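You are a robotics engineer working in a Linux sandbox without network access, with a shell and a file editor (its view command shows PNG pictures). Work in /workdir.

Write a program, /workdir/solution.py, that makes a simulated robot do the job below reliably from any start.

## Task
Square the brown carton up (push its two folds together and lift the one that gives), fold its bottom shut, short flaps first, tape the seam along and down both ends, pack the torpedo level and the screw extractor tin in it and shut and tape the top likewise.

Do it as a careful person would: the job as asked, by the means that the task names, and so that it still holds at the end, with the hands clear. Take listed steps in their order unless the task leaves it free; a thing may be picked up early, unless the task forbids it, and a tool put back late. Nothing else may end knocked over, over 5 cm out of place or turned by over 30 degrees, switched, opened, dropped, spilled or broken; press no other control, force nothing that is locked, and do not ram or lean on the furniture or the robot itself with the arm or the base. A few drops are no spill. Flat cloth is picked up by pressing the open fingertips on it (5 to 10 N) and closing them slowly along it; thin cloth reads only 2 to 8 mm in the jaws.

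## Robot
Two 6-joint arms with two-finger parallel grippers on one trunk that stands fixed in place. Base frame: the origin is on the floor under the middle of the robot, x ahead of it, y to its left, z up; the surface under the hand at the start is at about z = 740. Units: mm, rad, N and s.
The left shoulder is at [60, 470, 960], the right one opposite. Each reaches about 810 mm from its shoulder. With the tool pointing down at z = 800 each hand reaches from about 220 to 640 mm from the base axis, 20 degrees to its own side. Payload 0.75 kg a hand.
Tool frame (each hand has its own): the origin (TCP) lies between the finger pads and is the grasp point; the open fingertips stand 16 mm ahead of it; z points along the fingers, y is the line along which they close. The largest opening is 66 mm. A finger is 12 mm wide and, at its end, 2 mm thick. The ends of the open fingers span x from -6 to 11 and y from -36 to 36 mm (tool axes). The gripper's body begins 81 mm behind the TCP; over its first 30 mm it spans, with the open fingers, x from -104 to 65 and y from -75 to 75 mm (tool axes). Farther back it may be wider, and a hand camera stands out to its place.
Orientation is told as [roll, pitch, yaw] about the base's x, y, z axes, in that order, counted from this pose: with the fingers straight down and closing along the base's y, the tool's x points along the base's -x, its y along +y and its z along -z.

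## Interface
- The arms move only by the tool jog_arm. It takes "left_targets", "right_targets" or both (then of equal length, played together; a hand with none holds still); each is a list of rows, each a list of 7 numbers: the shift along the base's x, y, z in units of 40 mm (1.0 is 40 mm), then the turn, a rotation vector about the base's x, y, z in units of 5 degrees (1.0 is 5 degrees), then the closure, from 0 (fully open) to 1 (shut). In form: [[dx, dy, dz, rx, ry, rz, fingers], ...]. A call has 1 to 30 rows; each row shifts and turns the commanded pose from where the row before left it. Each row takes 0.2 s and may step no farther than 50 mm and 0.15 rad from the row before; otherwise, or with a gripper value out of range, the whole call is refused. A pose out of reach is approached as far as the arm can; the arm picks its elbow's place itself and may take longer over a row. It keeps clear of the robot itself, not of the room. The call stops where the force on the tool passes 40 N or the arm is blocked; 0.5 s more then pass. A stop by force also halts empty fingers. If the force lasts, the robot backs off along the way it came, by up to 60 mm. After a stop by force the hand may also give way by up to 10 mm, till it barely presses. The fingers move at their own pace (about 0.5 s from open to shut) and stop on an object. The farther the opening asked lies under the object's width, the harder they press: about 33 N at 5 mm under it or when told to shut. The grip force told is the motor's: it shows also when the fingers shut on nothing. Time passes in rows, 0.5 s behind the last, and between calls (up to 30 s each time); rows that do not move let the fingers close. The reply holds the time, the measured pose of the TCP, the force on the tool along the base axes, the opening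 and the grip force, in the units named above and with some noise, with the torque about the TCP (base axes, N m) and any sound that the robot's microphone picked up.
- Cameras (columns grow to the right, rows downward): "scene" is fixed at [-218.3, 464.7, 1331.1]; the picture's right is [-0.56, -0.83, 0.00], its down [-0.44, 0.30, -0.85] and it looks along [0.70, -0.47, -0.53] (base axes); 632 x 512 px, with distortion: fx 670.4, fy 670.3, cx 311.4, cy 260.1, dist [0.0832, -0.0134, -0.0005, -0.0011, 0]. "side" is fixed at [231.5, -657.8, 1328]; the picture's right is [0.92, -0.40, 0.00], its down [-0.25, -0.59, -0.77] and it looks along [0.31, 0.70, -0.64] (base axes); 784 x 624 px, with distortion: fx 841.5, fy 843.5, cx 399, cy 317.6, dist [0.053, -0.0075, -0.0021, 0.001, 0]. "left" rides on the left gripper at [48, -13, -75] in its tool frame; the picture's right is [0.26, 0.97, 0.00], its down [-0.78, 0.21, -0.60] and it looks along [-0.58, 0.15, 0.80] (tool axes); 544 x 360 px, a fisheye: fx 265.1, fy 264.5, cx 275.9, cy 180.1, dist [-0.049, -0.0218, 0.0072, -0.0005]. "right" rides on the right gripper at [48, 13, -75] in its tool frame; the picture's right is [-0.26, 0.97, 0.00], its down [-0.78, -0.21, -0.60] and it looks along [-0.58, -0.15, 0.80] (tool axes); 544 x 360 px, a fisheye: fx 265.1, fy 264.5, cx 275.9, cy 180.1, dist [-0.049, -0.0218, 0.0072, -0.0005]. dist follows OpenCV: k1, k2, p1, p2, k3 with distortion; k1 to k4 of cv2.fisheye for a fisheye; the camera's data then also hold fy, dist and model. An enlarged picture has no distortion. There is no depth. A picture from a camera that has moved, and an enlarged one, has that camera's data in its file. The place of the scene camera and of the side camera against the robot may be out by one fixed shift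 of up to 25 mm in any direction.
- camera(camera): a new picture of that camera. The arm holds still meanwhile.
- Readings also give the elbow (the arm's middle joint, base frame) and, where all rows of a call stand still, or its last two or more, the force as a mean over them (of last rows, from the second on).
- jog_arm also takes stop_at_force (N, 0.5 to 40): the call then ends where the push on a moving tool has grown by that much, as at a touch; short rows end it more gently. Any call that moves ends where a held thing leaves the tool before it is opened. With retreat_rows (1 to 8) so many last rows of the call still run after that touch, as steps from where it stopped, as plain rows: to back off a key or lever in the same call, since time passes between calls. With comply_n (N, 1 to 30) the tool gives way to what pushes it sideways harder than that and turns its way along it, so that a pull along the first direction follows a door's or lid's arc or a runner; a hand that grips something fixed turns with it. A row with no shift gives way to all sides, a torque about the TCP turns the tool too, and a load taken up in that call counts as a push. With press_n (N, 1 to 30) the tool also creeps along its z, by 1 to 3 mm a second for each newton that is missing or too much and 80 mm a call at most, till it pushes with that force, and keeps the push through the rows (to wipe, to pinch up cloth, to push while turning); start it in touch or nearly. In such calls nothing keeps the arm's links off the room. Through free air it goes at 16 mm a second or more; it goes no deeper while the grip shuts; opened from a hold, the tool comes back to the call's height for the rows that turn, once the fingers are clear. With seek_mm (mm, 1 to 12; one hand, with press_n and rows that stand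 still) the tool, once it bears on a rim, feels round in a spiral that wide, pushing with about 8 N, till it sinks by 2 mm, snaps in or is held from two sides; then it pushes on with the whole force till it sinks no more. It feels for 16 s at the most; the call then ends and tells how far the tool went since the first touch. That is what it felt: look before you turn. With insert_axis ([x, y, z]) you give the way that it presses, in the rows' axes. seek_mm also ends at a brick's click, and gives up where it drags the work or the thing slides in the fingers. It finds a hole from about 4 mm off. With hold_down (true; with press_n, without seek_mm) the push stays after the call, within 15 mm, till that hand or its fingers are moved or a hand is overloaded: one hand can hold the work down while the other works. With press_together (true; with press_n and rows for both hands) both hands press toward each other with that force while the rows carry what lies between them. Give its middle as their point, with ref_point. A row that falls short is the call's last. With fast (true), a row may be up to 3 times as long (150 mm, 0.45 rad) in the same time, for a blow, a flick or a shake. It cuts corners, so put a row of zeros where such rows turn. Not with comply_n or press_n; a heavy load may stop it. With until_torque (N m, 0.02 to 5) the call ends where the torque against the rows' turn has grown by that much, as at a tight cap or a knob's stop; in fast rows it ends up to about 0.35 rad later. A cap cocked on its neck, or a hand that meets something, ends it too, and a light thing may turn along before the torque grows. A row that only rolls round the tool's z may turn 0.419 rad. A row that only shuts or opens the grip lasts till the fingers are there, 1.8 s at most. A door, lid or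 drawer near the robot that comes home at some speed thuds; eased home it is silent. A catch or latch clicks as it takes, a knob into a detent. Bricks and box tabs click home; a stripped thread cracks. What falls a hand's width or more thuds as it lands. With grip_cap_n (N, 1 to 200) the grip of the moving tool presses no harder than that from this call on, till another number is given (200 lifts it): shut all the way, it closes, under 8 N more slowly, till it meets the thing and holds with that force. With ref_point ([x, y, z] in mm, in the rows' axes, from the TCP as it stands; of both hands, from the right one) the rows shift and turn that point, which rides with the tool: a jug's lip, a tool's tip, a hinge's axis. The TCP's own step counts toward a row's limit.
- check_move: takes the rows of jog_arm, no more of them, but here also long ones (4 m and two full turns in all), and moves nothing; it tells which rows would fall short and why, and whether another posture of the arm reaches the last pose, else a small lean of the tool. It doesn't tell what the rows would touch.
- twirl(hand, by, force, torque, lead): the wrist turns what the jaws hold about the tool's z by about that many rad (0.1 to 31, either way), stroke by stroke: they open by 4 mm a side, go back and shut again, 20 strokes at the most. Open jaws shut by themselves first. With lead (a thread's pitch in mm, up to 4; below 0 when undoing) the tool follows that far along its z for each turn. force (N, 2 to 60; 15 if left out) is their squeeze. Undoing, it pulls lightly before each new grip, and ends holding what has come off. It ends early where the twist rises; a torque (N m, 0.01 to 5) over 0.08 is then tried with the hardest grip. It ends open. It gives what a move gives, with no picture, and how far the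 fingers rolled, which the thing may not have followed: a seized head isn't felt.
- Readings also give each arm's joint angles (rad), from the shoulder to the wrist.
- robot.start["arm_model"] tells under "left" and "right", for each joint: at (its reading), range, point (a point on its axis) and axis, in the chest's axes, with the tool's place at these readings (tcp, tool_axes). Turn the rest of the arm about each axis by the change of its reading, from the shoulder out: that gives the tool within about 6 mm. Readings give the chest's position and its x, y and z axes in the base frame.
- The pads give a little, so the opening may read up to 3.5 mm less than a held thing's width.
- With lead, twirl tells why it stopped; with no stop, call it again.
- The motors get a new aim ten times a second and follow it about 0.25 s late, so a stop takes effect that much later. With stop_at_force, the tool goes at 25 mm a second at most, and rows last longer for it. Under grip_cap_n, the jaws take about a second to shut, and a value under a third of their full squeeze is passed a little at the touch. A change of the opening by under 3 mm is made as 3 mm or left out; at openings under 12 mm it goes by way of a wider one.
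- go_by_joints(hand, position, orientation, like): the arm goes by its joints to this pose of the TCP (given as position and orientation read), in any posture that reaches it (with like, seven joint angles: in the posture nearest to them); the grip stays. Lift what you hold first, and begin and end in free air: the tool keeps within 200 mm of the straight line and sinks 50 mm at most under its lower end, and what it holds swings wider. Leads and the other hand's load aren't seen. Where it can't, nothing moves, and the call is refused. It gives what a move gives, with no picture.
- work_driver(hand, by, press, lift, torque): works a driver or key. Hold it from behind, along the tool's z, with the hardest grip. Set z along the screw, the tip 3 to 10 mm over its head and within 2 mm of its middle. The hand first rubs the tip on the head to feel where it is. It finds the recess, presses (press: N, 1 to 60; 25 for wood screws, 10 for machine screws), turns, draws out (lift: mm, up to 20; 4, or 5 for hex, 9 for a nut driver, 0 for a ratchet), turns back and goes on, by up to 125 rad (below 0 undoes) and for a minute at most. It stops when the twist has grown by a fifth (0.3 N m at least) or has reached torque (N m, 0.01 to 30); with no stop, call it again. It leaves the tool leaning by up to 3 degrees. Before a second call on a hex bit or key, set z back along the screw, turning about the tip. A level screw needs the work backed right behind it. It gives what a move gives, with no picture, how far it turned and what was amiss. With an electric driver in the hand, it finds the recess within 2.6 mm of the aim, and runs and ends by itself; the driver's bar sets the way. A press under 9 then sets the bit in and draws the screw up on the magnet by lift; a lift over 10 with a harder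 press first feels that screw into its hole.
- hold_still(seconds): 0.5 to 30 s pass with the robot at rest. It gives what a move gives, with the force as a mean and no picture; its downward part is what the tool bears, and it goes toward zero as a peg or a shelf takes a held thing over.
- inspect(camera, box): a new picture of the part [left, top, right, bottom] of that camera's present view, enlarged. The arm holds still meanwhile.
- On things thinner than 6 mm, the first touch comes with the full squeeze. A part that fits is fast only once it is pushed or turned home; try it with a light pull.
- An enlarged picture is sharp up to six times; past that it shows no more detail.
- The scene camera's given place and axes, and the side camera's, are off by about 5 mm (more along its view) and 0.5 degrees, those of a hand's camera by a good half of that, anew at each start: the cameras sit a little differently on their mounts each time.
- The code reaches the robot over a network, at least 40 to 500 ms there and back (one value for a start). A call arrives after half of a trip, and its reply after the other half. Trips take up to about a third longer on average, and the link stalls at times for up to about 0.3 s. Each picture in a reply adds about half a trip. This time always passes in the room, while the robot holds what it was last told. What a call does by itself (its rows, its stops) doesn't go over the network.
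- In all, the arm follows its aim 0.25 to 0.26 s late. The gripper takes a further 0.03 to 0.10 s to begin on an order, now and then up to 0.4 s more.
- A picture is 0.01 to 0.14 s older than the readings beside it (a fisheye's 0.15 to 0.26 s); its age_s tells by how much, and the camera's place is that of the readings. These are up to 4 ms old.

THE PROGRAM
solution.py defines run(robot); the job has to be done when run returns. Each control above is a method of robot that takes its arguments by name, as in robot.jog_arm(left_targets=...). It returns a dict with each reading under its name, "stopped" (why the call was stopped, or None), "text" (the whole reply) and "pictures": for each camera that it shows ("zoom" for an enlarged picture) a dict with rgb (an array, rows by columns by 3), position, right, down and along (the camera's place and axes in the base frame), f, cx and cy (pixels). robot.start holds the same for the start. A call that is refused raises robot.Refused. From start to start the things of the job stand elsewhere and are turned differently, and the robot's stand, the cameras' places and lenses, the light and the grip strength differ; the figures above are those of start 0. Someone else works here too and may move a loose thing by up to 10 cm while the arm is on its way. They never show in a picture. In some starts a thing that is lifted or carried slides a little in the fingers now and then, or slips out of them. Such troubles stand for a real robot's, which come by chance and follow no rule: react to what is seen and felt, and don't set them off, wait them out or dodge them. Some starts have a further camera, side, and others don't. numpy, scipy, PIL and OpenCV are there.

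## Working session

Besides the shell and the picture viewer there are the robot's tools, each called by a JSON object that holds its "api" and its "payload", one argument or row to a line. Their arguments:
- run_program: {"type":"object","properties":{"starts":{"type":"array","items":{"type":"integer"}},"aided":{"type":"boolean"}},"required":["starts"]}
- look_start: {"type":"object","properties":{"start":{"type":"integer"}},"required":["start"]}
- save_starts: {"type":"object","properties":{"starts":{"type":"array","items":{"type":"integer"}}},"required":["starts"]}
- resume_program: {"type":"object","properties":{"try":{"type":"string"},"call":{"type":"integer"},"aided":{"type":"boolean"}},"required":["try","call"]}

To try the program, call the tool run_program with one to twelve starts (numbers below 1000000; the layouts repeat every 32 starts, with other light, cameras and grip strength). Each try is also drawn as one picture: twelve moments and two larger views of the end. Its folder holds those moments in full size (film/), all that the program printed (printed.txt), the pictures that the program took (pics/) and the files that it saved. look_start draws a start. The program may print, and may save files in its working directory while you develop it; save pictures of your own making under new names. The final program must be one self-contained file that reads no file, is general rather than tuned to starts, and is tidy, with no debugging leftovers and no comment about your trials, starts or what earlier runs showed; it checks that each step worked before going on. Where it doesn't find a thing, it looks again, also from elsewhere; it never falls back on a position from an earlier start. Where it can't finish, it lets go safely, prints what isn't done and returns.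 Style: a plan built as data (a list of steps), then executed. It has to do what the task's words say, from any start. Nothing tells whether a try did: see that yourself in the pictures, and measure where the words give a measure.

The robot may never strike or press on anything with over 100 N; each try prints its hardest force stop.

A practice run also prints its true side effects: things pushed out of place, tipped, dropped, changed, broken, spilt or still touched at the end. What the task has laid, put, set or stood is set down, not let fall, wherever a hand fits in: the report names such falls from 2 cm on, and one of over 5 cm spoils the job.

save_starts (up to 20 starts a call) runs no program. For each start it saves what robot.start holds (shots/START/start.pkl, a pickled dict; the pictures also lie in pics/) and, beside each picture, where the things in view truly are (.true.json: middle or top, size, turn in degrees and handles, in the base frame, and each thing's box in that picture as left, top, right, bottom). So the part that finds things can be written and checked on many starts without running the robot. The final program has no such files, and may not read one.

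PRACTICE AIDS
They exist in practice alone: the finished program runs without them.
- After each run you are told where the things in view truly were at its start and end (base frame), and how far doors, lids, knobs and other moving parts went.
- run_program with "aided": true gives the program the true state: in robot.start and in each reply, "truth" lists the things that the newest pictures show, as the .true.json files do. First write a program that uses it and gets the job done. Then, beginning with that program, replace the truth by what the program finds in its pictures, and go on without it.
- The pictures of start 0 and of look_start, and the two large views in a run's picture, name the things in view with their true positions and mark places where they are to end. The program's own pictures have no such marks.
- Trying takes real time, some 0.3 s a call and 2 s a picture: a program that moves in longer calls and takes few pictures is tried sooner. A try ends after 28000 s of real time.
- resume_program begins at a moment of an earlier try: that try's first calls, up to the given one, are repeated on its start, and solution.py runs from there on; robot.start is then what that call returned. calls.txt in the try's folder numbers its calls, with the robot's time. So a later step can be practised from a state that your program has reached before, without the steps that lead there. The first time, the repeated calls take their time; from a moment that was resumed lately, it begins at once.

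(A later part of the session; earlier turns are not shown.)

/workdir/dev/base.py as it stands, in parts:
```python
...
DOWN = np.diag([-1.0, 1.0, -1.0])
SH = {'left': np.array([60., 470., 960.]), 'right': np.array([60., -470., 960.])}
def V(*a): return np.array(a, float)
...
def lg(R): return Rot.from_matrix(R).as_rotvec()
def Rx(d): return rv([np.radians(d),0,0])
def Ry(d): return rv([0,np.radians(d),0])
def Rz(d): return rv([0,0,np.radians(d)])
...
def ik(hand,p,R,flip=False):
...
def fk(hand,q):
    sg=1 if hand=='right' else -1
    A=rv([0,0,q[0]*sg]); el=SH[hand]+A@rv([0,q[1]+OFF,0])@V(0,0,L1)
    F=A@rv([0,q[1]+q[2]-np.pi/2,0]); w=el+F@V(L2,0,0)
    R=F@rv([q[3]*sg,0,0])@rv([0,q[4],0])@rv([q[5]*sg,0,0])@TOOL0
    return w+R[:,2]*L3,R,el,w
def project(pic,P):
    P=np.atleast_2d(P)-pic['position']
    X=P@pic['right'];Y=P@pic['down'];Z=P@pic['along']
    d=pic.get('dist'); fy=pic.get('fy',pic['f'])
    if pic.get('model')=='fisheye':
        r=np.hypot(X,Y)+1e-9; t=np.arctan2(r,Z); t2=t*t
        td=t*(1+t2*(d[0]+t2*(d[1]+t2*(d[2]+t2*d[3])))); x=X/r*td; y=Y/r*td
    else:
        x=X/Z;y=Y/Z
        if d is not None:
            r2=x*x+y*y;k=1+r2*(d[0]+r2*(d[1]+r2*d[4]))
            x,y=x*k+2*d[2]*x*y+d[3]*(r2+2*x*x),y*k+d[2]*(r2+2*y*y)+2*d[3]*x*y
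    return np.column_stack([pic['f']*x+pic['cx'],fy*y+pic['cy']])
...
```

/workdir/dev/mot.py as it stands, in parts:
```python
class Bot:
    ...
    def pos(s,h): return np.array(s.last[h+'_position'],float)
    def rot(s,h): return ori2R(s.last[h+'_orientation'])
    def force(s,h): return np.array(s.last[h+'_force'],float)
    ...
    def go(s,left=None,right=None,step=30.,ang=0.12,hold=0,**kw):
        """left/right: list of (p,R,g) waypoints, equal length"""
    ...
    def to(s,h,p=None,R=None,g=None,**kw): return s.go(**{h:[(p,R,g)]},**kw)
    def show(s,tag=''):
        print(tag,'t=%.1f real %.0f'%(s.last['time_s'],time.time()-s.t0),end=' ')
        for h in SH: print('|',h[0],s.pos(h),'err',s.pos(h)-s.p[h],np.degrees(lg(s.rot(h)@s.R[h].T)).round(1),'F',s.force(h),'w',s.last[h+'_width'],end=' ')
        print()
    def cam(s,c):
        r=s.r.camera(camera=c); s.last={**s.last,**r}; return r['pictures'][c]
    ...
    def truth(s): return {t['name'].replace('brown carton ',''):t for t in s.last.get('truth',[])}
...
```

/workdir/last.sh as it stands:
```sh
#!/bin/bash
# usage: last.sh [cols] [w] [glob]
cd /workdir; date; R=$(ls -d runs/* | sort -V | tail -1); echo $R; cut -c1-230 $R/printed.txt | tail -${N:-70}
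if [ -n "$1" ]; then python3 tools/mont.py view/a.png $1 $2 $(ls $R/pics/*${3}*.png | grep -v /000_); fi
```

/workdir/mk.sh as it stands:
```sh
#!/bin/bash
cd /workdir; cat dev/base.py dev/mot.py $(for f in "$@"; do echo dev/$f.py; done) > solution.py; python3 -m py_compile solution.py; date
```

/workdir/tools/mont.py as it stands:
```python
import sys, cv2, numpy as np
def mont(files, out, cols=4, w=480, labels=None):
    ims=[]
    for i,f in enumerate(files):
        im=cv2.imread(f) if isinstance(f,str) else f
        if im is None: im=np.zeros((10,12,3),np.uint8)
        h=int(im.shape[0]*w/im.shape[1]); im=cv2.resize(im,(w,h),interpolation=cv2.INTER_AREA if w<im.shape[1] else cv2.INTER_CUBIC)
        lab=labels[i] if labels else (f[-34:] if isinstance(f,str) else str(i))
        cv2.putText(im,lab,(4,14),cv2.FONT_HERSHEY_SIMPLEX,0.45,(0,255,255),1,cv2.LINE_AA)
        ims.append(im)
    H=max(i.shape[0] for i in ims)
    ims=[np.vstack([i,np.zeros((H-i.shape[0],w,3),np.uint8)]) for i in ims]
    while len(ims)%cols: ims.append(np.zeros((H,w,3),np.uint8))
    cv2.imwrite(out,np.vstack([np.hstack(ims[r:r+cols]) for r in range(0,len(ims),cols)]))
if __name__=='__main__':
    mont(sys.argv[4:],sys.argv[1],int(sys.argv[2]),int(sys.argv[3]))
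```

View /workdir/view/a.png

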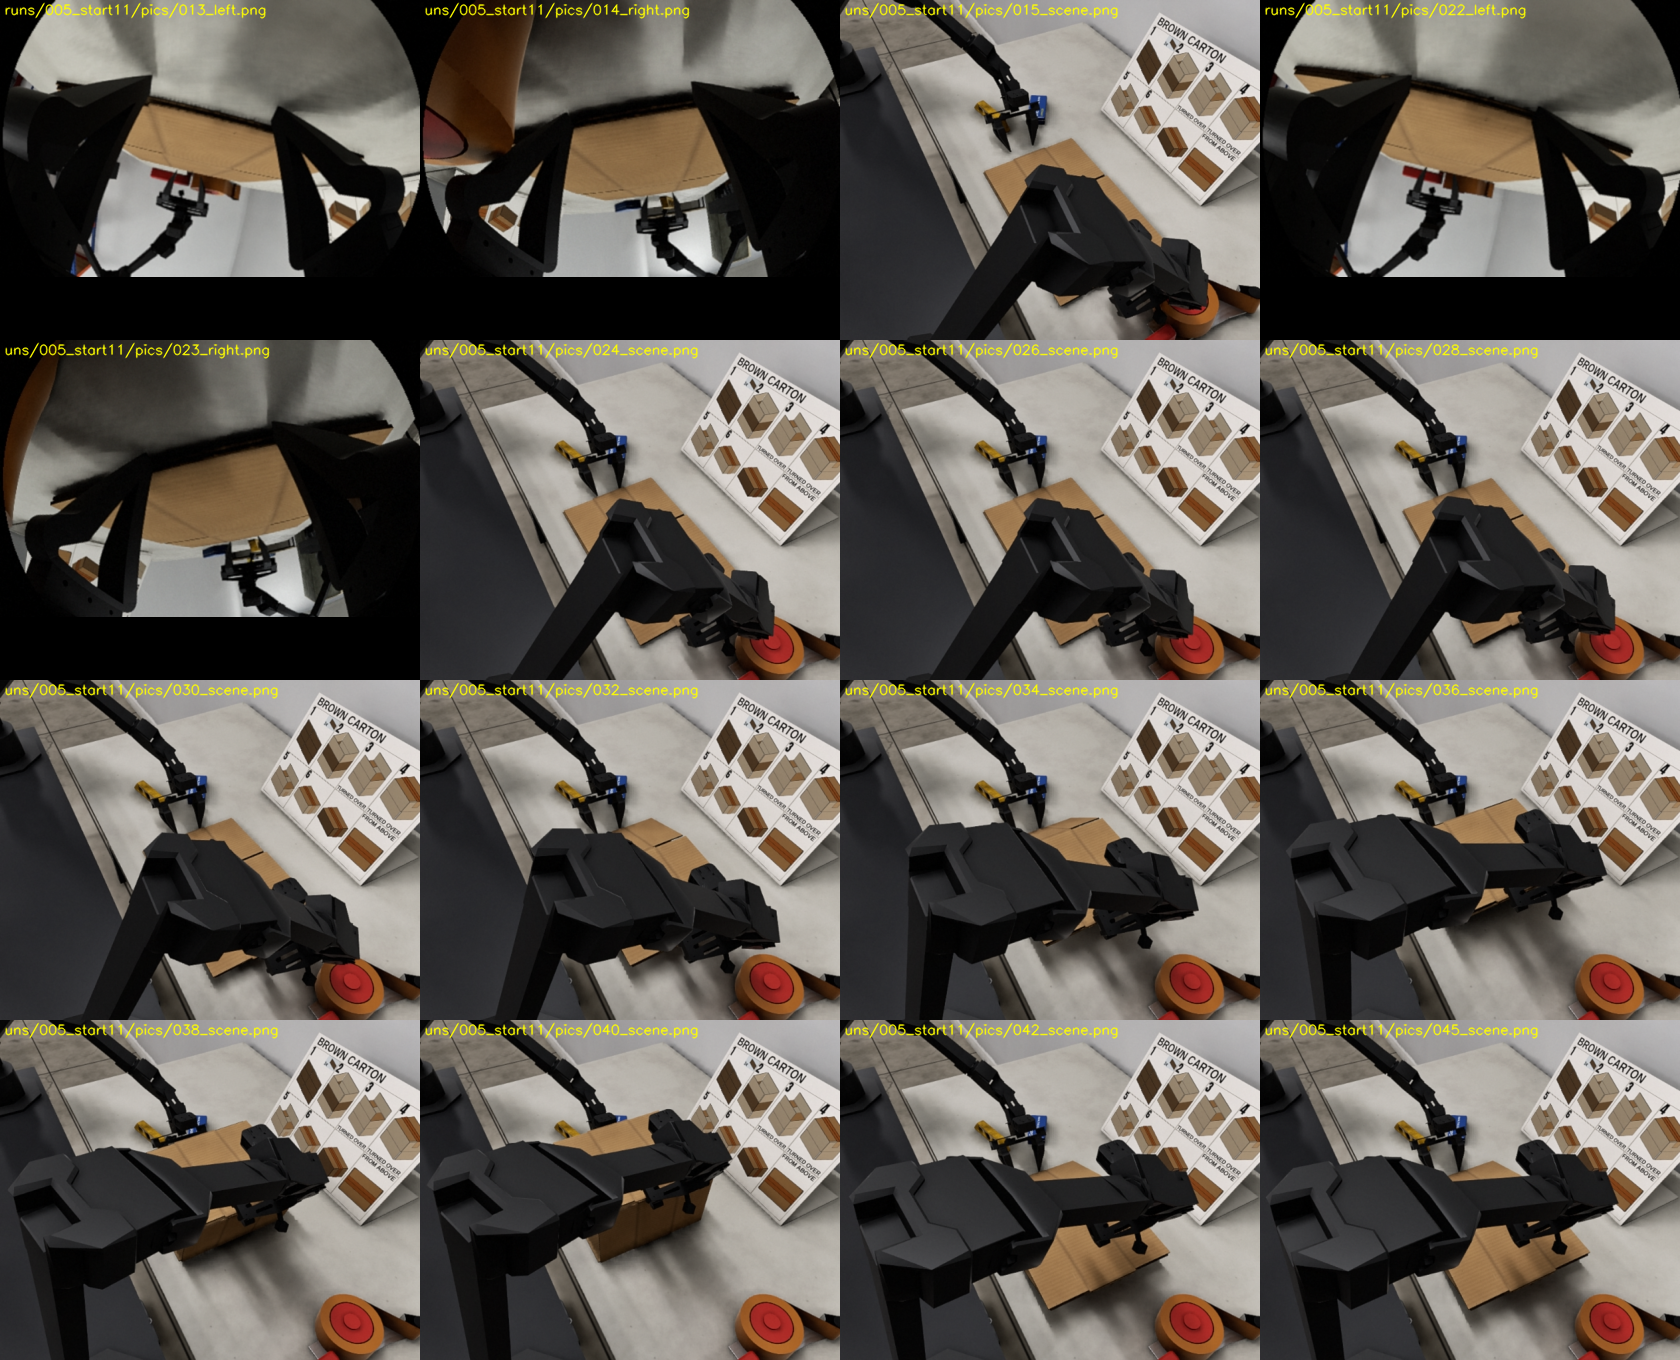

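```bash
cd /workdir; cat > tools/u.py <<'E'
exec(open('/workdir/dev/base.py').read())
import glob,os,sys
sys.path.insert(0,'/workdir/tools')
from mont import mont
def load(f):
    d=json.load(open(f.replace('.png','.json')))
    for k in ('position','right','down','along','dist'):
        if k in d: d[k]=np.array(d[k],float)
    d['rgb']=cv2.imread(f)[:,:,::-1].copy(); return d
def rectify(pic,O,U,Vv,ur,vr,s=3,grid=10):
    u=np.arange(ur[0],ur[1],1/s); v=np.arange(vr[1],vr[0],-1/s)
    uu,vv=np.meshgrid(u,v); P=O+uu.reshape(-1,1)*U+vv.reshape(-1,1)*Vv
    m=project(pic,P).reshape(*uu.shape,2).astype(np.float32)
    im=cv2.remap(pic['rgb'][:,:,::-1].copy(),m[...,0],m[...,1],cv2.INTER_CUBIC)
    if grid:
        o=im.copy()
        for a in range(int(np.ceil(ur[0]/grid)*grid),int(ur[1]),grid):
            x=int((a-ur[0])*s); cv2.line(o,(x,0),(x,im.shape[0]),(255,255,0) if a%50 else (255,0,0),1)
            if a%50==0: cv2.putText(im,str(a),(x+2,im.shape[0]-4),0,0.45,(0,0,0),1);cv2.putText(o,str(a),(x+2,im.shape[0]-4),0,0.45,(0,0,0),1)
        for a in range(int(np.ceil(vr[0]/grid)*grid),int(vr[1]),grid):
            y=int((vr[1]-a)*s); cv2.line(o,(0,y),(im.shape[1],y),(255,255,0) if a%50 else (255,0,0),1)
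            if a%50==0: cv2.putText(im,str(a),(2,y-2),0,0.45,(0,0,0),1);cv2.putText(o,str(a),(2,y-2),0,0.45,(0,0,0),1)
        im=cv2.addWeighted(im,0.75,o,0.25,0)
    return im
def lastrun(): return sorted(glob.glob('/workdir/runs/*'),key=lambda f:int(os.path.basename(f).split('_')[0]))[-1]
E
cat > /tmp/t.py <<'E'
exec(open('/workdir/tools/u.py').read())
U=Rz(5)@V(1,0,0);W=Rz(5)@V(0,1,0)
ims=[]
for f,z in (('003_right',794),('007_right',794),('010_right',784),('010_right',742)):
    p=load(f'/workdir/runs/004_start1/pics/{f}.png')
    ims.append(rectify(p,V(414,-563,z),U,W,(-180,180),(-85,85),2.5))
cv2.imwrite('/workdir/view/a.png',np.vstack([np.hstack(ims[:2]),np.hstack(ims[2:])]))
E
python3 /tmp/t.py
```

```text
(no output)
```

View /workdir/view/a.png

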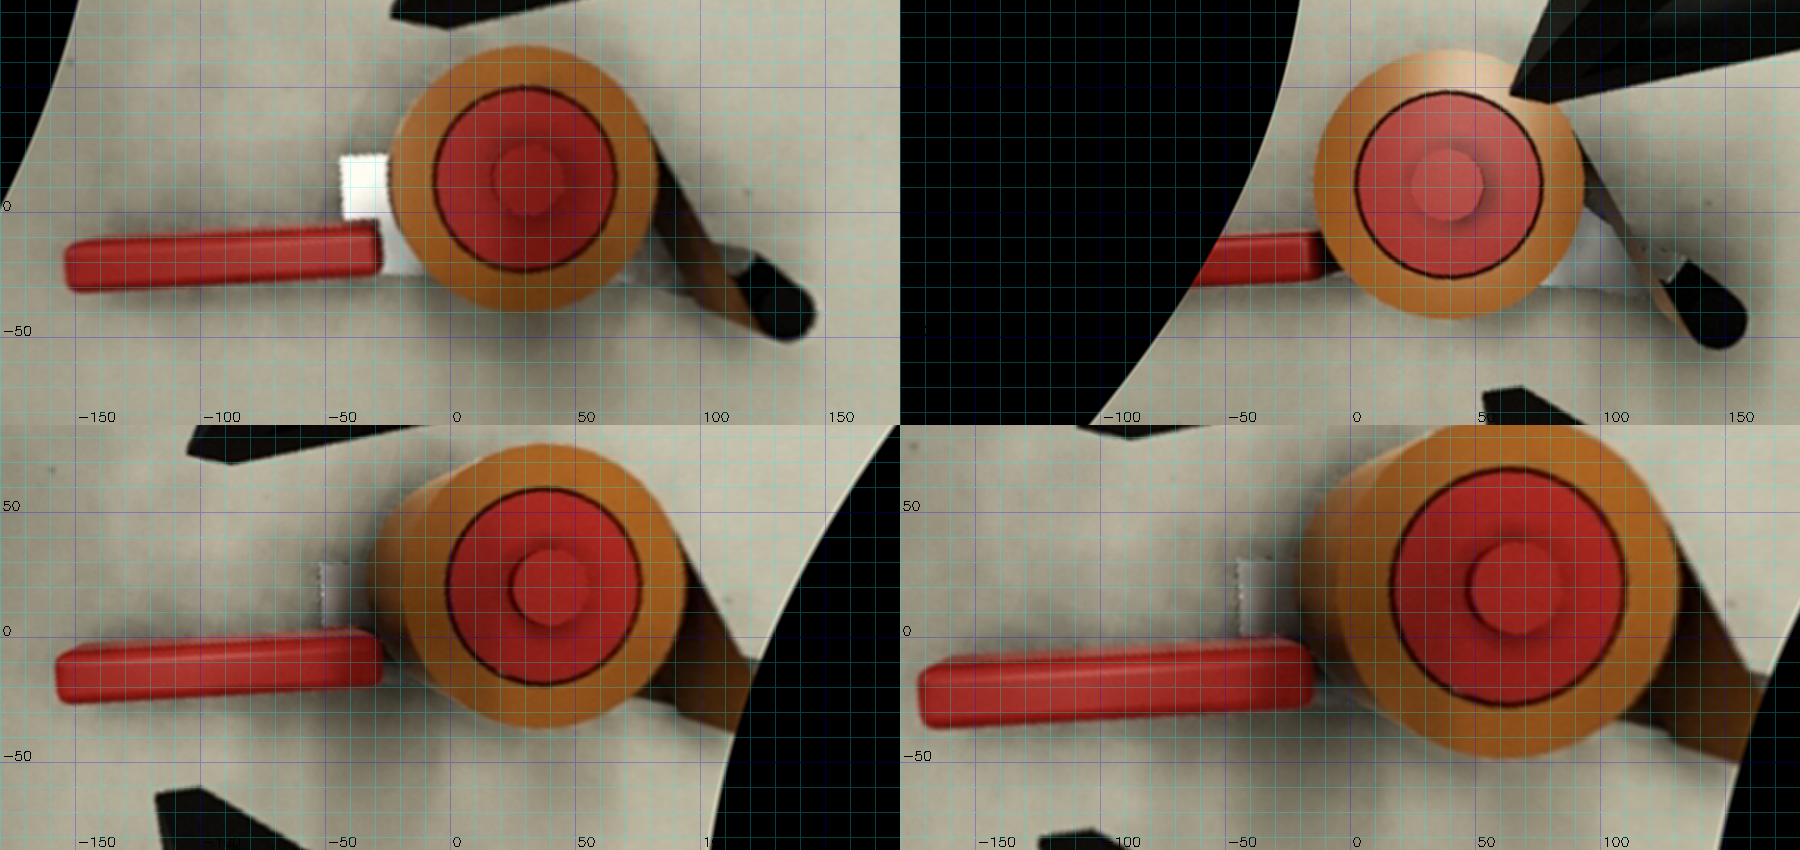

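```bash
cd /workdir; python3 - <<'E'
import pickle,json,glob
for i in range(32):
    s=pickle.load(open(f'shots/{i}/start.pkl','rb'))
    p=s['pictures']
    print(i,p['side']['position'] if 'side' in p else None,p['scene']['f'],p['side']['f'] if 'side' in p else None, p['left']['f'],end=' ; ')
E
python3 tools/mont.py view/a.png 6 320 $(for i in $(seq 0 31); do ls shots/$i/pics/000_side.png; done)
```

```text
0 [ 231.5 -657.8 1328. ] 670.4 841.5 265.1 ; 1 [ 798.3  486.7 1363.8] 552.3 756.1 265.1 ; 2 [ 805.6 -669.1 1346.1] 682.4 628.6 265.1 ; 3 [-345.4  715.6 2136.9] 610.2 841.5 265.1 ; 4 [  62.9  261.1 1588.8] 682.4 659.7 265.1 ; 5 [ 786.9 -247.7 1595.7] 592.5 670.2 265.1 ; 6 [-456.7  267.4 1607. ] 682.4 841.5 265.1 ; 7 [ 596.6  601.5 1396.3] 682.4 648.2 265.1 ; 8 [  288.3 -1060.5  1640.6] 682.4 841.5 265.1 ; 9 [  43.2  737.1 1673.2] 682.4 607.0 265.1 ; 10 [-234.4  357.7 1726.7] 682.4 841.5 265.1 ; 11 [ 201.8  637.8 1304.1] 541.1 802.0 265.1 ; 12 [ 240.3 -418.3 1755.9] 444.5 534.1 265.1 ; 13 [-253.3  947.1 2037.8] 573.1 841.5 265.1 ; 14 [ 240.5 -900.8 1385.8] 495.9 646.9 265.1 ; 15 [ -96.6 -998.2 2228.2] 543.0 841.5 265.1 ; 16 [ -58.6 1250.  2199.4] 464.3 841.5 265.1 ; 17 [ 743.1  252.7 1581. ] 524.5 698.2 265.1 ; 18 [ -288.9 -1122.8  1934.5] 538.1 841.5 265.1 ; 19 [ 141.8 -792.1 1324.2] 604.9 690.7 265.1 ; 20 [  -50.  -1104.4  1985.9] 552.7 841.5 265.1 ; 21 [-494.1  999.2 2120.9] 486.8 841.5 265.1 ; 22 [ 623.4  726.1 1666.2] 682.4 841.5 265.1 ; 23 [  40.5  783.7 1620.7] 436.8 587.8 265.1 ; 24 [-480.1 1012.  2141.1] 489.6 841.5 265.1 ; 25 [ 735.1  334.8 1516.2] 628.9 725.8 265.1 ; 26 [ 219.5 -901.3 1400.8] 664.9 747.9 265.1 ; 27 [ 212.2  604.7 1353.7] 593.1 841.5 265.1 ; 28 [ -110.7 -1232.   1861.3] 682.4 841.5 265.1 ; 29 [ 656.9 -620.5 1447.7] 682.4 649.2 265.1 ; 30 [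 253.9  594.4 1324.4] 638.8 841.5 265.1 ; 31 [-334.2 1134.7 2188.4] 480.8 841.5 265.1 ; 
```

View /workdir/view/a.png

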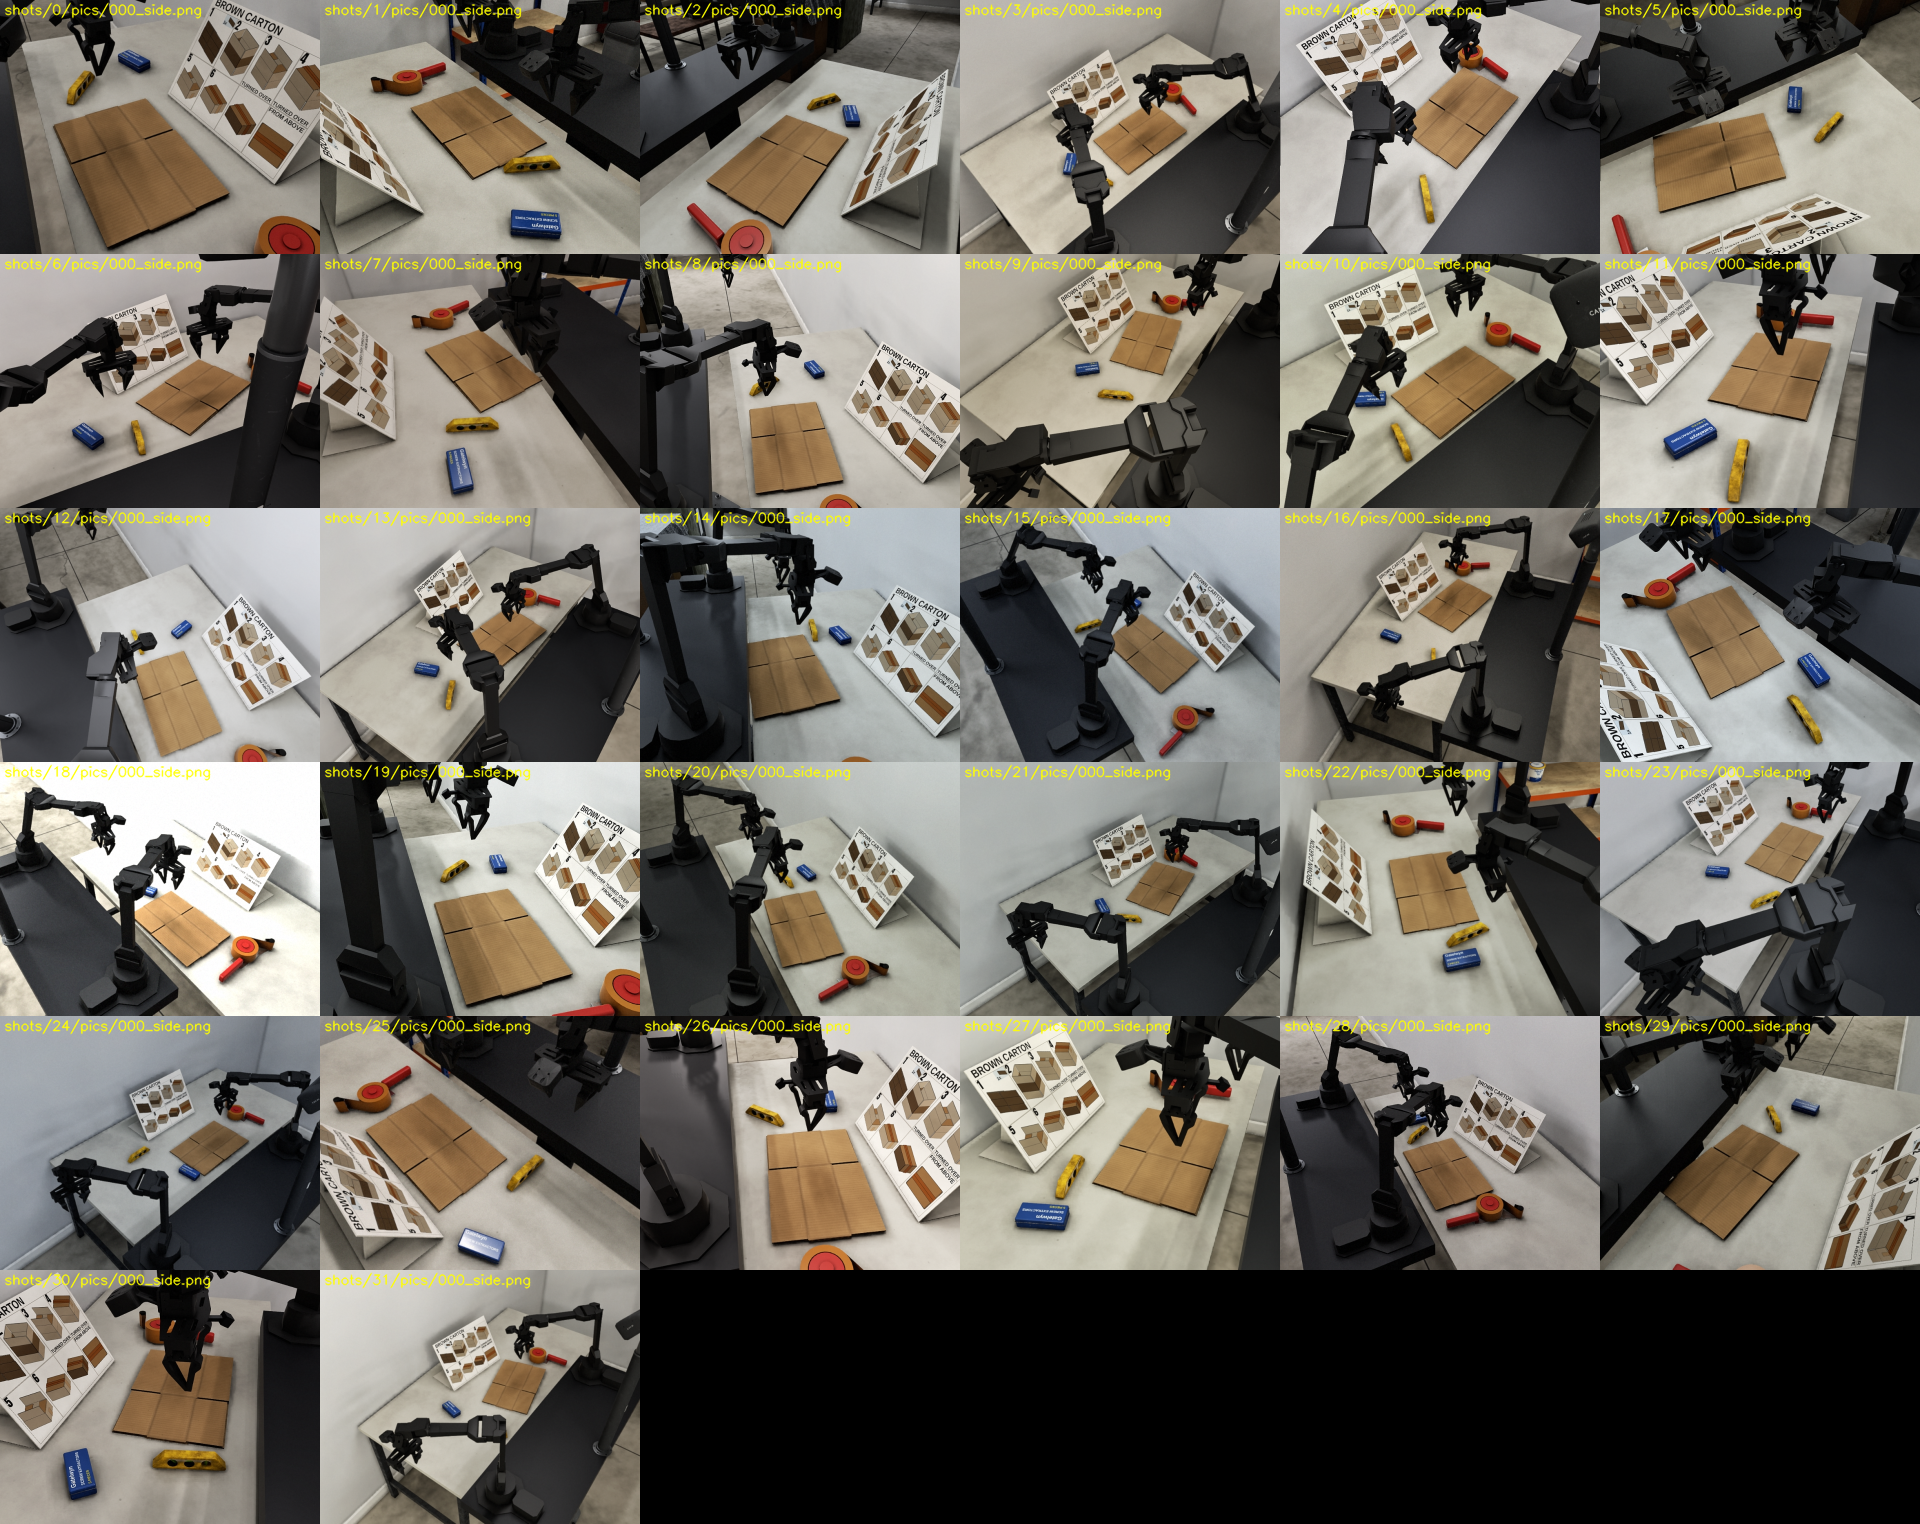

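```bash
cd /workdir; python3 - <<'E'
s=open('dev/mot.py').read()
s='''import builtins
def print(*a,**k):
    with open('log.txt','a') as f: builtins.print(*a,**k,file=f)
'''+s
s=s.replace("for h in SH: print('|',h[0],s.pos(h),'err',s.pos(h)-s.p[h],np.degrees(lg(s.rot(h)@s.R[h].T)).round(1),'F',s.force(h),'w',s.last[h+'_width'],end=' ')",
"for h in (hs or SH): print('|',h[0],I(s.pos(h)),'e',I(s.pos(h)-s.p[h]),I(np.degrees(lg(s.rot(h)@s.R[h].T))),'F',I(s.force(h)),'w',s.last[h+'_width'],end=' ')").replace("def show(s,tag=''):","def show(s,tag='',*hs):").replace("'t=%.1f real %.0f'","'t=%.0f/%.0f'")
s+='''    def jgo(s,h,p,R,n=12,**kw):
        q0=ik(h,s.p[h],s.R[h]); q1=ik(h,p,R)
        return s.go(**{h:[(*fk(h,q0+(q1-q0)*t)[:2],None) for t in np.linspace(0,1,n+1)[1:]]},**kw)
    def gs(s):
        g=s.truth().get('red tape gun'); print('   gun',g and {k:v for k,v in g.items() if k not in('name','size')})
def I(v): return '('+' '.join('%d'%round(x) for x in v)+')'
'''
open('dev/mot.py','w').write(s)
E
sed -i 's#cut -c1-230 $R/printed.txt#cat $R/printed.txt $(find $R -name log.txt) | cut -c1-230#' last.sh
cat > /tmp/t.py <<'E'
exec(open('/workdir/tools/u.py').read())
# tool pose for gun
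for tilt in (0,30,45):
  TG=Ry(-tilt)@DOWN   # tool axes in gun frame
  for head in (0,30,60,90):
    for lean in (-30,0,60):
      Rg=Rz(head)@Rx(-lean)@np.column_stack([[0,0,-1],[0,-1,0],[-1,0,0]])
      p=V(433,-250,765)+Rg@V(-186,32,0)
      q=ik('right',p,Rg@TG)
      print(tilt,head,lean,p,None if q is None else np.degrees(q).round())
# platform
for i,uv in ((10,[[330,228],[303,500],[98,480]]),):
    pass
E
python3 /tmp/t.py; python3 - <<'E'
exec(open('/workdir/tools/u.py').read())
a=load('/workdir/shots/15/pics/000_side.png');b=load('/workdir/shots/16/pics/000_side.png')
ims=[rectify(p,V(0,0,833),V(0,-1,0),V(1,0,0),(-750,750),(-350,350),0.6,50) for p in (a,b)]
cv2.imwrite('/workdir/view/a.png',np.hstack(ims))
E
```

```text
0 0 -30 [ 433.   -370.71  910.08] [  30.   24.  152. -150.   86.   28.]
0 0 0 [ 433. -282.  951.] [  47.   17.  141. -131.   75.  -16.]
0 0 60 [ 433.   -104.92  885.71] [  65.   42.  106. -112.   77.  -89.]
0 30 -30 [ 493.36 -354.54  910.08] [  3.  27. 139. 153.  77.  36.]
0 30 0 [ 449.   -277.71  951.  ] [ 23.  15. 146. 173.  71.   2.]
0 30 60 [ 360.46 -124.36  885.71] [  63.   33.  135. -147.   80.  -67.]
0 60 -30 [ 537.54 -310.36  910.08] [ -2.  36. 113. 115.  76.  58.]
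0 60 0 [ 460.71 -266.    951.  ] [  6.  21. 131. 123.  74.  23.]
0 60 60 [ 307.36 -177.46  885.71] [ 39.  31. 152. 159.  93. -61.]
0 90 -30 [ 553.71 -250.    910.08] [ 2. 50. 81. 92. 88. 79.]
0 90 0 [ 465. -250.  951.] [  3.  33. 107.  92.  88.  40.]
0 90 60 [ 287.92 -250.    885.71] [  5.  31. 145.  95.  90. -56.]
30 0 -30 [ 433.   -370.71  910.08] [ 14.   0. 151. 177.  36.  36.]
30 0 0 [ 433. -282.  951.] [ 43.  -0. 134. -98.  37. -55.]
30 0 60 [ 433.   -104.92  885.71] [  66.   47.   82.  -77.   83. -115.]
30 30 -30 [ 493.36 -354.54  910.08] [ -3.  14. 130. 108.  45.  73.]
30 30 0 [ 449.   -277.71  951.  ] [ 24.  -2. 137. 160.  16.  16.]
30 30 60 [ 360.46 -124.36  885.71] [  72.   29.  120. -101.   67.  -95.]
30 60 -30 [ 537.54 -310.36  910.08] [-2. 30. 99. 76. 65. 90.]
30 60 0 [ 460.71 -266.    951.  ] [ 10.   7. 125.  90.  42.  59.]
30 60 60 [ 307.36 -177.46  885.71] [  65.   17.  152. -146.   66.  -70.]
30 90 -30 [ 553.71 -250.    910.08] [ 5. 50. 62. 62. 90. 99.]
30 90 0 [ 465. -250.  951.] [  7.  20. 104.  68.  69.  62.]
30 90 60 [ 287.92 -250.    885.71] [ 18.  15. 162. 134.  73. -61.]
45 0 -30 [ 433.   -370.71  910.08] [  7.  -3. 144. 125.  19.  81.]
45 0 0 [ 433. -282.  951.] [ 39.  -2. 126. -58.  32. -96.]
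45 0 60 [ 433.   -104.92  885.71] [  65.   52.   65.  -65.   93. -127.]
45 30 -30 [ 493.36 -354.54  910.08] [ -3.  13. 120.  76.  44. 103.]
45 30 0 [ 449.   -277.71  951.  ] [ 25.  -3. 127.  20.  11. 156.]
45 30 60 [ 360.46 -124.36  885.71] [  73.   31.  109.  -81.   70. -110.]
45 60 -30 [ 537.54 -310.36  910.08] [  0.  32.  88.  57.  69. 106.]
45 60 0 [ 460.71 -266.    951.  ] [ 14.   5. 117.  57.  37.  93.]
45 60 60 [ 307.36 -177.46  885.71] [  73.   14.  144. -117.   58.  -88.]
45 90 -30 [ 553.71 -250.    910.08] [  8.  53.  48.  49.  97. 109.]
45 90 0 [ 465. -250.  951.] [ 11.  17. 100.  51.  64.  77.]
45 90 60 [ 287.92 -250.    885.71] [ 37.   5. 166. 167.  61. -66.]
```

View /workdir/view/a.png

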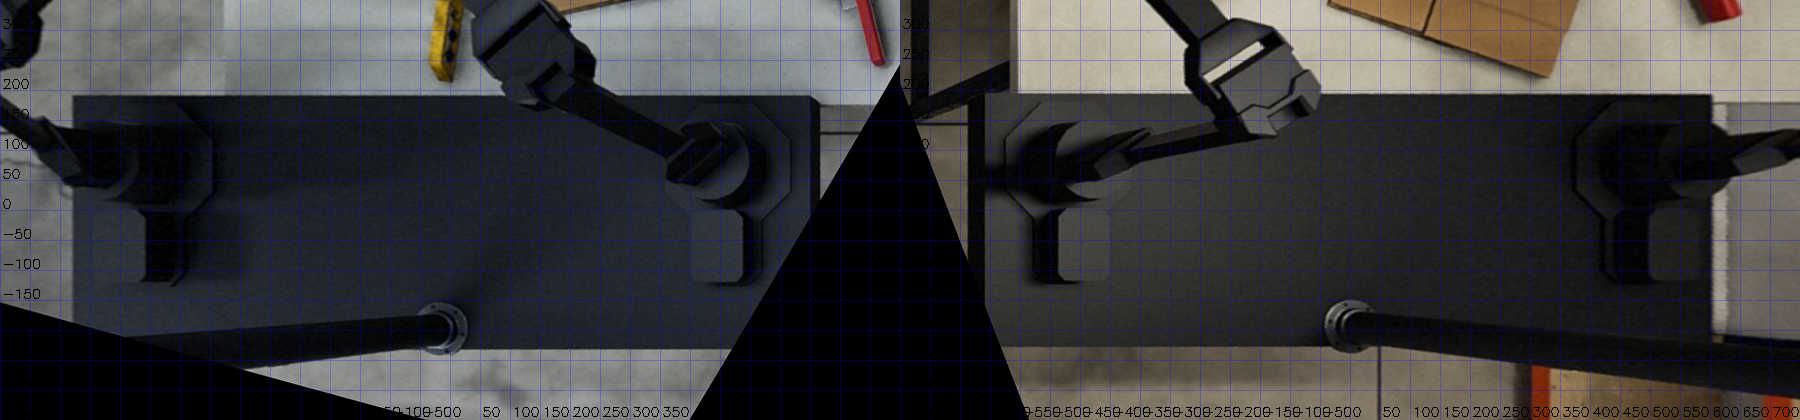

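```bash
cd /workdir; cat > dev/e3.py <<'E'
def gunframe(b):
    g=b.truth()['red tape gun']; R=Rz(g['yaw']); return V(*g['centre'])+R@V(141.5,-50.5,0),R
def run(robot):
    b=Bot(robot)
    b.go(left=[(V(350,300,1050),DOWN,0)],right=[(V(430,-540,980),Ry(25)@DOWN,0)]); b.cam('right'); b.gs()
    O,Rg=gunframe(b)
    tilt=30; TG=Ry(-tilt)@DOWN; GP=V(-184,32,-2)
    b.to('right',O+Rg@GP-Rg@TG[:,2]*70,Rg@TG,0.1); b.cam('right'); b.show('above','right')
    b.to('right',O+Rg@GP,step=10);b.cam('right'); b.show('at','right')
    b.to('right',g=1,hold=3); b.cam('right'); b.show('shut','right'); b.gs()
    b.to('right',b.p['right']+V(0,0,100),step=10); b.cam('right'); b.cam('side'); b.show('lift','right'); b.gs()
    b.last=robot.hold_still(seconds=3); b.cam('right');b.show('wait','right'); b.gs()
    def gp(p,head,lean):
        Rg=Rz(head)@Rx(-lean)@np.column_stack([[0,0,-1],[0,-1,0],[-1,0,0]])
        return p+Rg@GP,Rg@TG
    b.to('right',b.p['right']+V(0,0,100),step=20)
    b.jgo('right',*gp(V(480,-450,820),90,0),step=20,ang=0.08); b.cam('right');b.cam('side'); b.show('vert','right'); b.gs()
    for z in (780,765,758,754,750,746,742):
        b.to('right',*gp(V(480,-450,z),90,0),step=10); b.show(z,'right')
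    b.cam('right');b.cam('side');b.gs()
    for x in (460,440,400,360):
        b.to('right',*gp(V(x,-450,744),90,0),step=5); b.show(x,'right'); b.cam('side'); b.gs()
    b.cam('right');b.cam('scene')
    for z in (770,800,840):
        b.to('right',*gp(V(360,-450,z),90,0),step=5); b.show(z,'right'); b.cam('side'); b.gs()
    b.cam('right')
E
./mk.sh e3
```

```text
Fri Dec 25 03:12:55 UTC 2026
```

{"api": "run_program", "payload": {
  "starts": [25],
  "aided": true
}}

```text
start 25: the program ran to its end; ended at 60 s after 44 calls; force stops 0; side effects: pa gun is still touched; picture: runs/006_start25/film.png
truly, at the start (base frame, mm): brown carton middle [433.0, -127.0, 742.0], turned -91.0 degrees; torpedo level middle [295.0, 68.0, 759.0], turned 3.0 degrees; brown carton inside top [388.0, -127.0, 828.0], turned -91.0 degrees; screw extractor tin middle [549.0, 141.0, 755.0], turned 117.0 degrees; brown carton back bottom flap middle [337.0, -296.0, 752.0], turned to 0.0 degrees (shut 90.0, open 0.0); brown carton back wall middle [431.0, -297.0, 752.0], turned to 178.0 degrees (shut 90.0, open 0.0); brown carton front bottom flap middle [339.0, -127.0, 742.0], turned to 0.0 degrees (shut 90.0, open 0.0); brown carton left bottom flap middle [343.0, -92.0, 749.0], turned to 0.0 degrees (shut 90.0, open 0.0); brown carton left wall middle [433.0, -92.0, 749.0], turned to 2.0 degrees (shut 90.0, open 0.0); brown carton right bottom flap middle [341.0, -332.0, 745.0], turned to -0.0 degrees (shut 90.0, open 0.0); brown carton right wall middle [431.0, -333.0, 745.0], turned to 2.0 degrees (shut 90.0, open 0.0); brown carton back top flap middle [525.0, -298.0, 752.0], turned to 0.0 degrees (shut 90.0, open 0.0); brown carton front top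 flap middle [527.0, -128.0, 742.0], turned to 0.0 degrees (shut 90.0, open 0.0); brown carton left top flap middle [523.0, -93.0, 749.0], turned to 0.0 degrees (shut 90.0, open 0.0); brown carton right top flap middle [521.0, -333.0, 745.0], turned to -0.0 degrees (shut 90.0, open 0.0); leaflet middle [690.0, -160.0, 873.0], turned -93.0 degrees
truly, at the end (base frame, mm): brown carton middle [433.0, -127.0, 742.0], turned -91.0 degrees; torpedo level middle [295.0, 68.0, 759.0], turned 3.0 degrees; brown carton inside top [388.0, -127.0, 828.0], turned -91.0 degrees; screw extractor tin middle [549.0, 141.0, 755.0], turned 117.0 degrees; red tape gun middle [406.0, -441.0, 969.0], turned 123.0 degrees; brown carton right bottom flap middle [341.0, -332.0, 745.0], turned to 0.1 degrees (shut 90.0, open 0.0); brown carton back wall middle [431.0, -297.0, 752.0], turned to 178.0 degrees (shut 90.0, open 0.0); brown carton back bottom flap middle [337.0, -296.0, 751.0], turned to 0.3 degrees (shut 90.0, open 0.0); brown carton back top flap middle [525.0, -298.0, 752.0], turned to 0.0 degrees (shut 90.0, open 0.0); brown carton front bottom flap middle [339.0, -126.0, 742.0], turned to 0.1 degrees (shut 90.0, open 0.0); brown carton front top flap middle [527.0, -128.0, 742.0], turned to -0.0 degrees (shut 90.0, open 0.0); brown carton left wall middle [433.0, -92.0, 749.0], turned to 2.0 degrees (shut 90.0, open 0.0); brown carton left bottom flap middle [343.0, -91.0, 749.0], turned to 0.0 degrees (shut 90.0, open 0.0)
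truly, parts that move: brown carton back bottom flap turns from 90 (shut) to 0 (open) degrees: 0 at the start, 0 to 0.3 on the way, 0.3 at the end; brown carton back wall turns from 90 (shut) to 0 (open) degrees: 178 at the start, 178 to 178 on the way, 178 at the end; brown carton front bottom flap turns from 90 (shut) to 0 (open) degrees: 0 at the start, 0 to 0.1 on the way, 0.1 at the end; brown carton left bottom flap turns from 90 (shut) to 0 (open) degrees: 0 at the start, 0 to 0 on the way, 0 at the end; brown carton left wall turns from 90 (shut) to 0 (open) degrees: 2 at the start, 2 to 2 on the way, 2 at the end; brown carton right bottom flap turns from 90 (shut) to 0 (open) degrees: -0 at the start, -0 to 0.1 on the way, 0.1 at the end; brown carton right wall turns from 90 (shut) to 0 (open) degrees: 2 at the start, 2 to 2 on the way, 2 at the end; brown carton back top flap turns from 90 (shut) to 0 (open) degrees: 0 at the start, 0 to 0 on the way, 0 at the end
```

```bash
cd /workdir; ./last.sh 5 390
```

```text
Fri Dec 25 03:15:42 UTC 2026
runs/006_start25
   gun {'centre': [430.0, -531.0, 769.0], 'yaw': 7.0, 'tilt': 0, 'foot_top_z': [740.0, 798.0], 'handles': [[339.0, -560.0, 769.0]]}
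above t=6/9 | r (357 -557 837) e (1 2 9) (1 -1 1) F (1 -1 4) w 59.1 
at t=9/12 | r (385 -554 773) e (-5 1 6) (1 0 0) F (-7 3 6) w 59.1 
shut t=11/16 | r (386 -554 772) e (-4 1 5) (1 0 0) F (-7 0 3) w 21.6 
   gun {'centre': [430.0, -532.0, 769.0], 'yaw': 7.0, 'tilt': 0, 'foot_top_z': [740.0, 798.0], 'handles': [[340.0, -560.0, 769.0]]}
lift t=15/23 | r (382 -551 858) e (-8 4 -9) (2 2 1) F (1 1 -13) w 21.6 
   gun {'centre': [425.0, -528.0, 852.0], 'yaw': 8.0, 'tilt': 5, 'foot_top_z': [809.0, 895.0], 'handles': [[335.0, -558.0, 858.0]]}
wait t=19/30 | r (383 -551 859) e (-7 3 -8) (1 2 1) F (4 0 -12) w 21.6 
   gun {'centre': [426.0, -528.0, 853.0], 'yaw': 8.0, 'tilt': 5, 'foot_top_z': [810.0, 896.0], 'handles': [[336.0, -558.0, 860.0]]}
vert t=30/50 | r (510 -450 1000) e (-2 -2 -4) (-2 1 -1) F (-15 5 -5) w 21.6 
   gun {'centre': [527.0, -443.0, 956.0], 'yaw': 104.0, 'tilt': 95, 'foot_top_z': [799.0, 1112.0], 'handles': [[511.0, -451.0, 1049.0]]}
780 t=33/52 | r (512 -449 965) e (0 -1 1) (-1 1 -1) F (3 -2 0) w 21.6 
765 t=34/53 | r (511 -449 951) e (-1 -1 2) (-1 1 0) F (2 -2 1) w 21.6 
758 t=35/55 | r (512 -449 944) e (0 -1 2) (-1 1 0) F (3 -1 0) w 21.6 
754 t=36/57 | r (512 -449 943) e (0 -1 5) (-1 1 0) F (3 -2 6) w 21.6 
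750 t=37/59 | r (513 -448 942) e (1 0 8) (-1 1 -1) F (2 -2 8) w 21.6 
746 t=38/60 | r (514 -448 942) e (2 0 12) (-1 1 -1) F (3 -4 10) w 21.6 
742 t=39/62 | r (514 -448 941) e (2 0 15) (0 1 -2) F (4 -3 15) w 21.6 
   gun {'centre': [531.0, -440.0, 897.0], 'yaw': 105.0, 'tilt': 97, 'foot_top_z': [739.0, 1054.0], 'handles': [[516.0, -451.0, 990.0]]}
460 t=42/69 | r (498 -448 940) e (6 0 12) (1 1 -2) F (13 -6 14) w 21.6 
   gun {'centre': [513.0, -440.0, 896.0], 'yaw': 107.0, 'tilt': 97, 'foot_top_z': [738.0, 1055.0], 'handles': [[499.0, -451.0, 990.0]]}
440 t=44/74 | r (478 -448 940) e (6 0 12) (1 1 -2) F (13 -7 14) w 21.6 
   gun {'centre': [494.0, -440.0, 897.0], 'yaw': 106.0, 'tilt': 97, 'foot_top_z': [739.0, 1055.0], 'handles': [[480.0, -450.0, 990.0]]}
400 t=47/80 | r (438 -447 940) e (6 1 12) (1 1 -2) F (13 -6 14) w 21.9 
   gun {'centre': [454.0, -440.0, 896.0], 'yaw': 107.0, 'tilt': 97, 'foot_top_z': [738.0, 1055.0], 'handles': [[440.0, -450.0, 990.0]]}
360 t=50/86 | r (397 -447 938) e (5 1 10) (1 1 -2) F (11 -6 13) w 21.9 
   gun {'centre': [412.0, -438.0, 894.0], 'yaw': 117.0, 'tilt': 97, 'foot_top_z': [734.0, 1054.0], 'handles': [[401.0, -450.0, 988.0]]}
770 t=53/96 | r (390 -448 944) e (-2 0 -10) (0 2 -1) F (-1 0 -13) w 21.9 
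   gun {'centre': [404.0, -439.0, 900.0], 'yaw': 121.0, 'tilt': 97, 'foot_top_z': [739.0, 1060.0], 'handles': [[394.0, -451.0, 993.0]]}
800 t=56/101 | r (391 -448 974) e (-1 0 -10) (0 2 -1) F (0 0 -12) w 21.9 
   gun {'centre': [406.0, -440.0, 929.0], 'yaw': 121.0, 'tilt': 97, 'foot_top_z': [769.0, 1089.0], 'handles': [[395.0, -452.0, 1023.0]]}
840 t=59/107 | r (392 -449 1013) e (0 -1 -11) (-1 3 0) F (1 0 -12) w 21.9 
   gun {'centre': [406.0, -441.0, 969.0], 'yaw': 123.0, 'tilt': 97, 'foot_top_z': [809.0, 1129.0], 'handles': [[396.0, -452.0, 1063.0]]}
```

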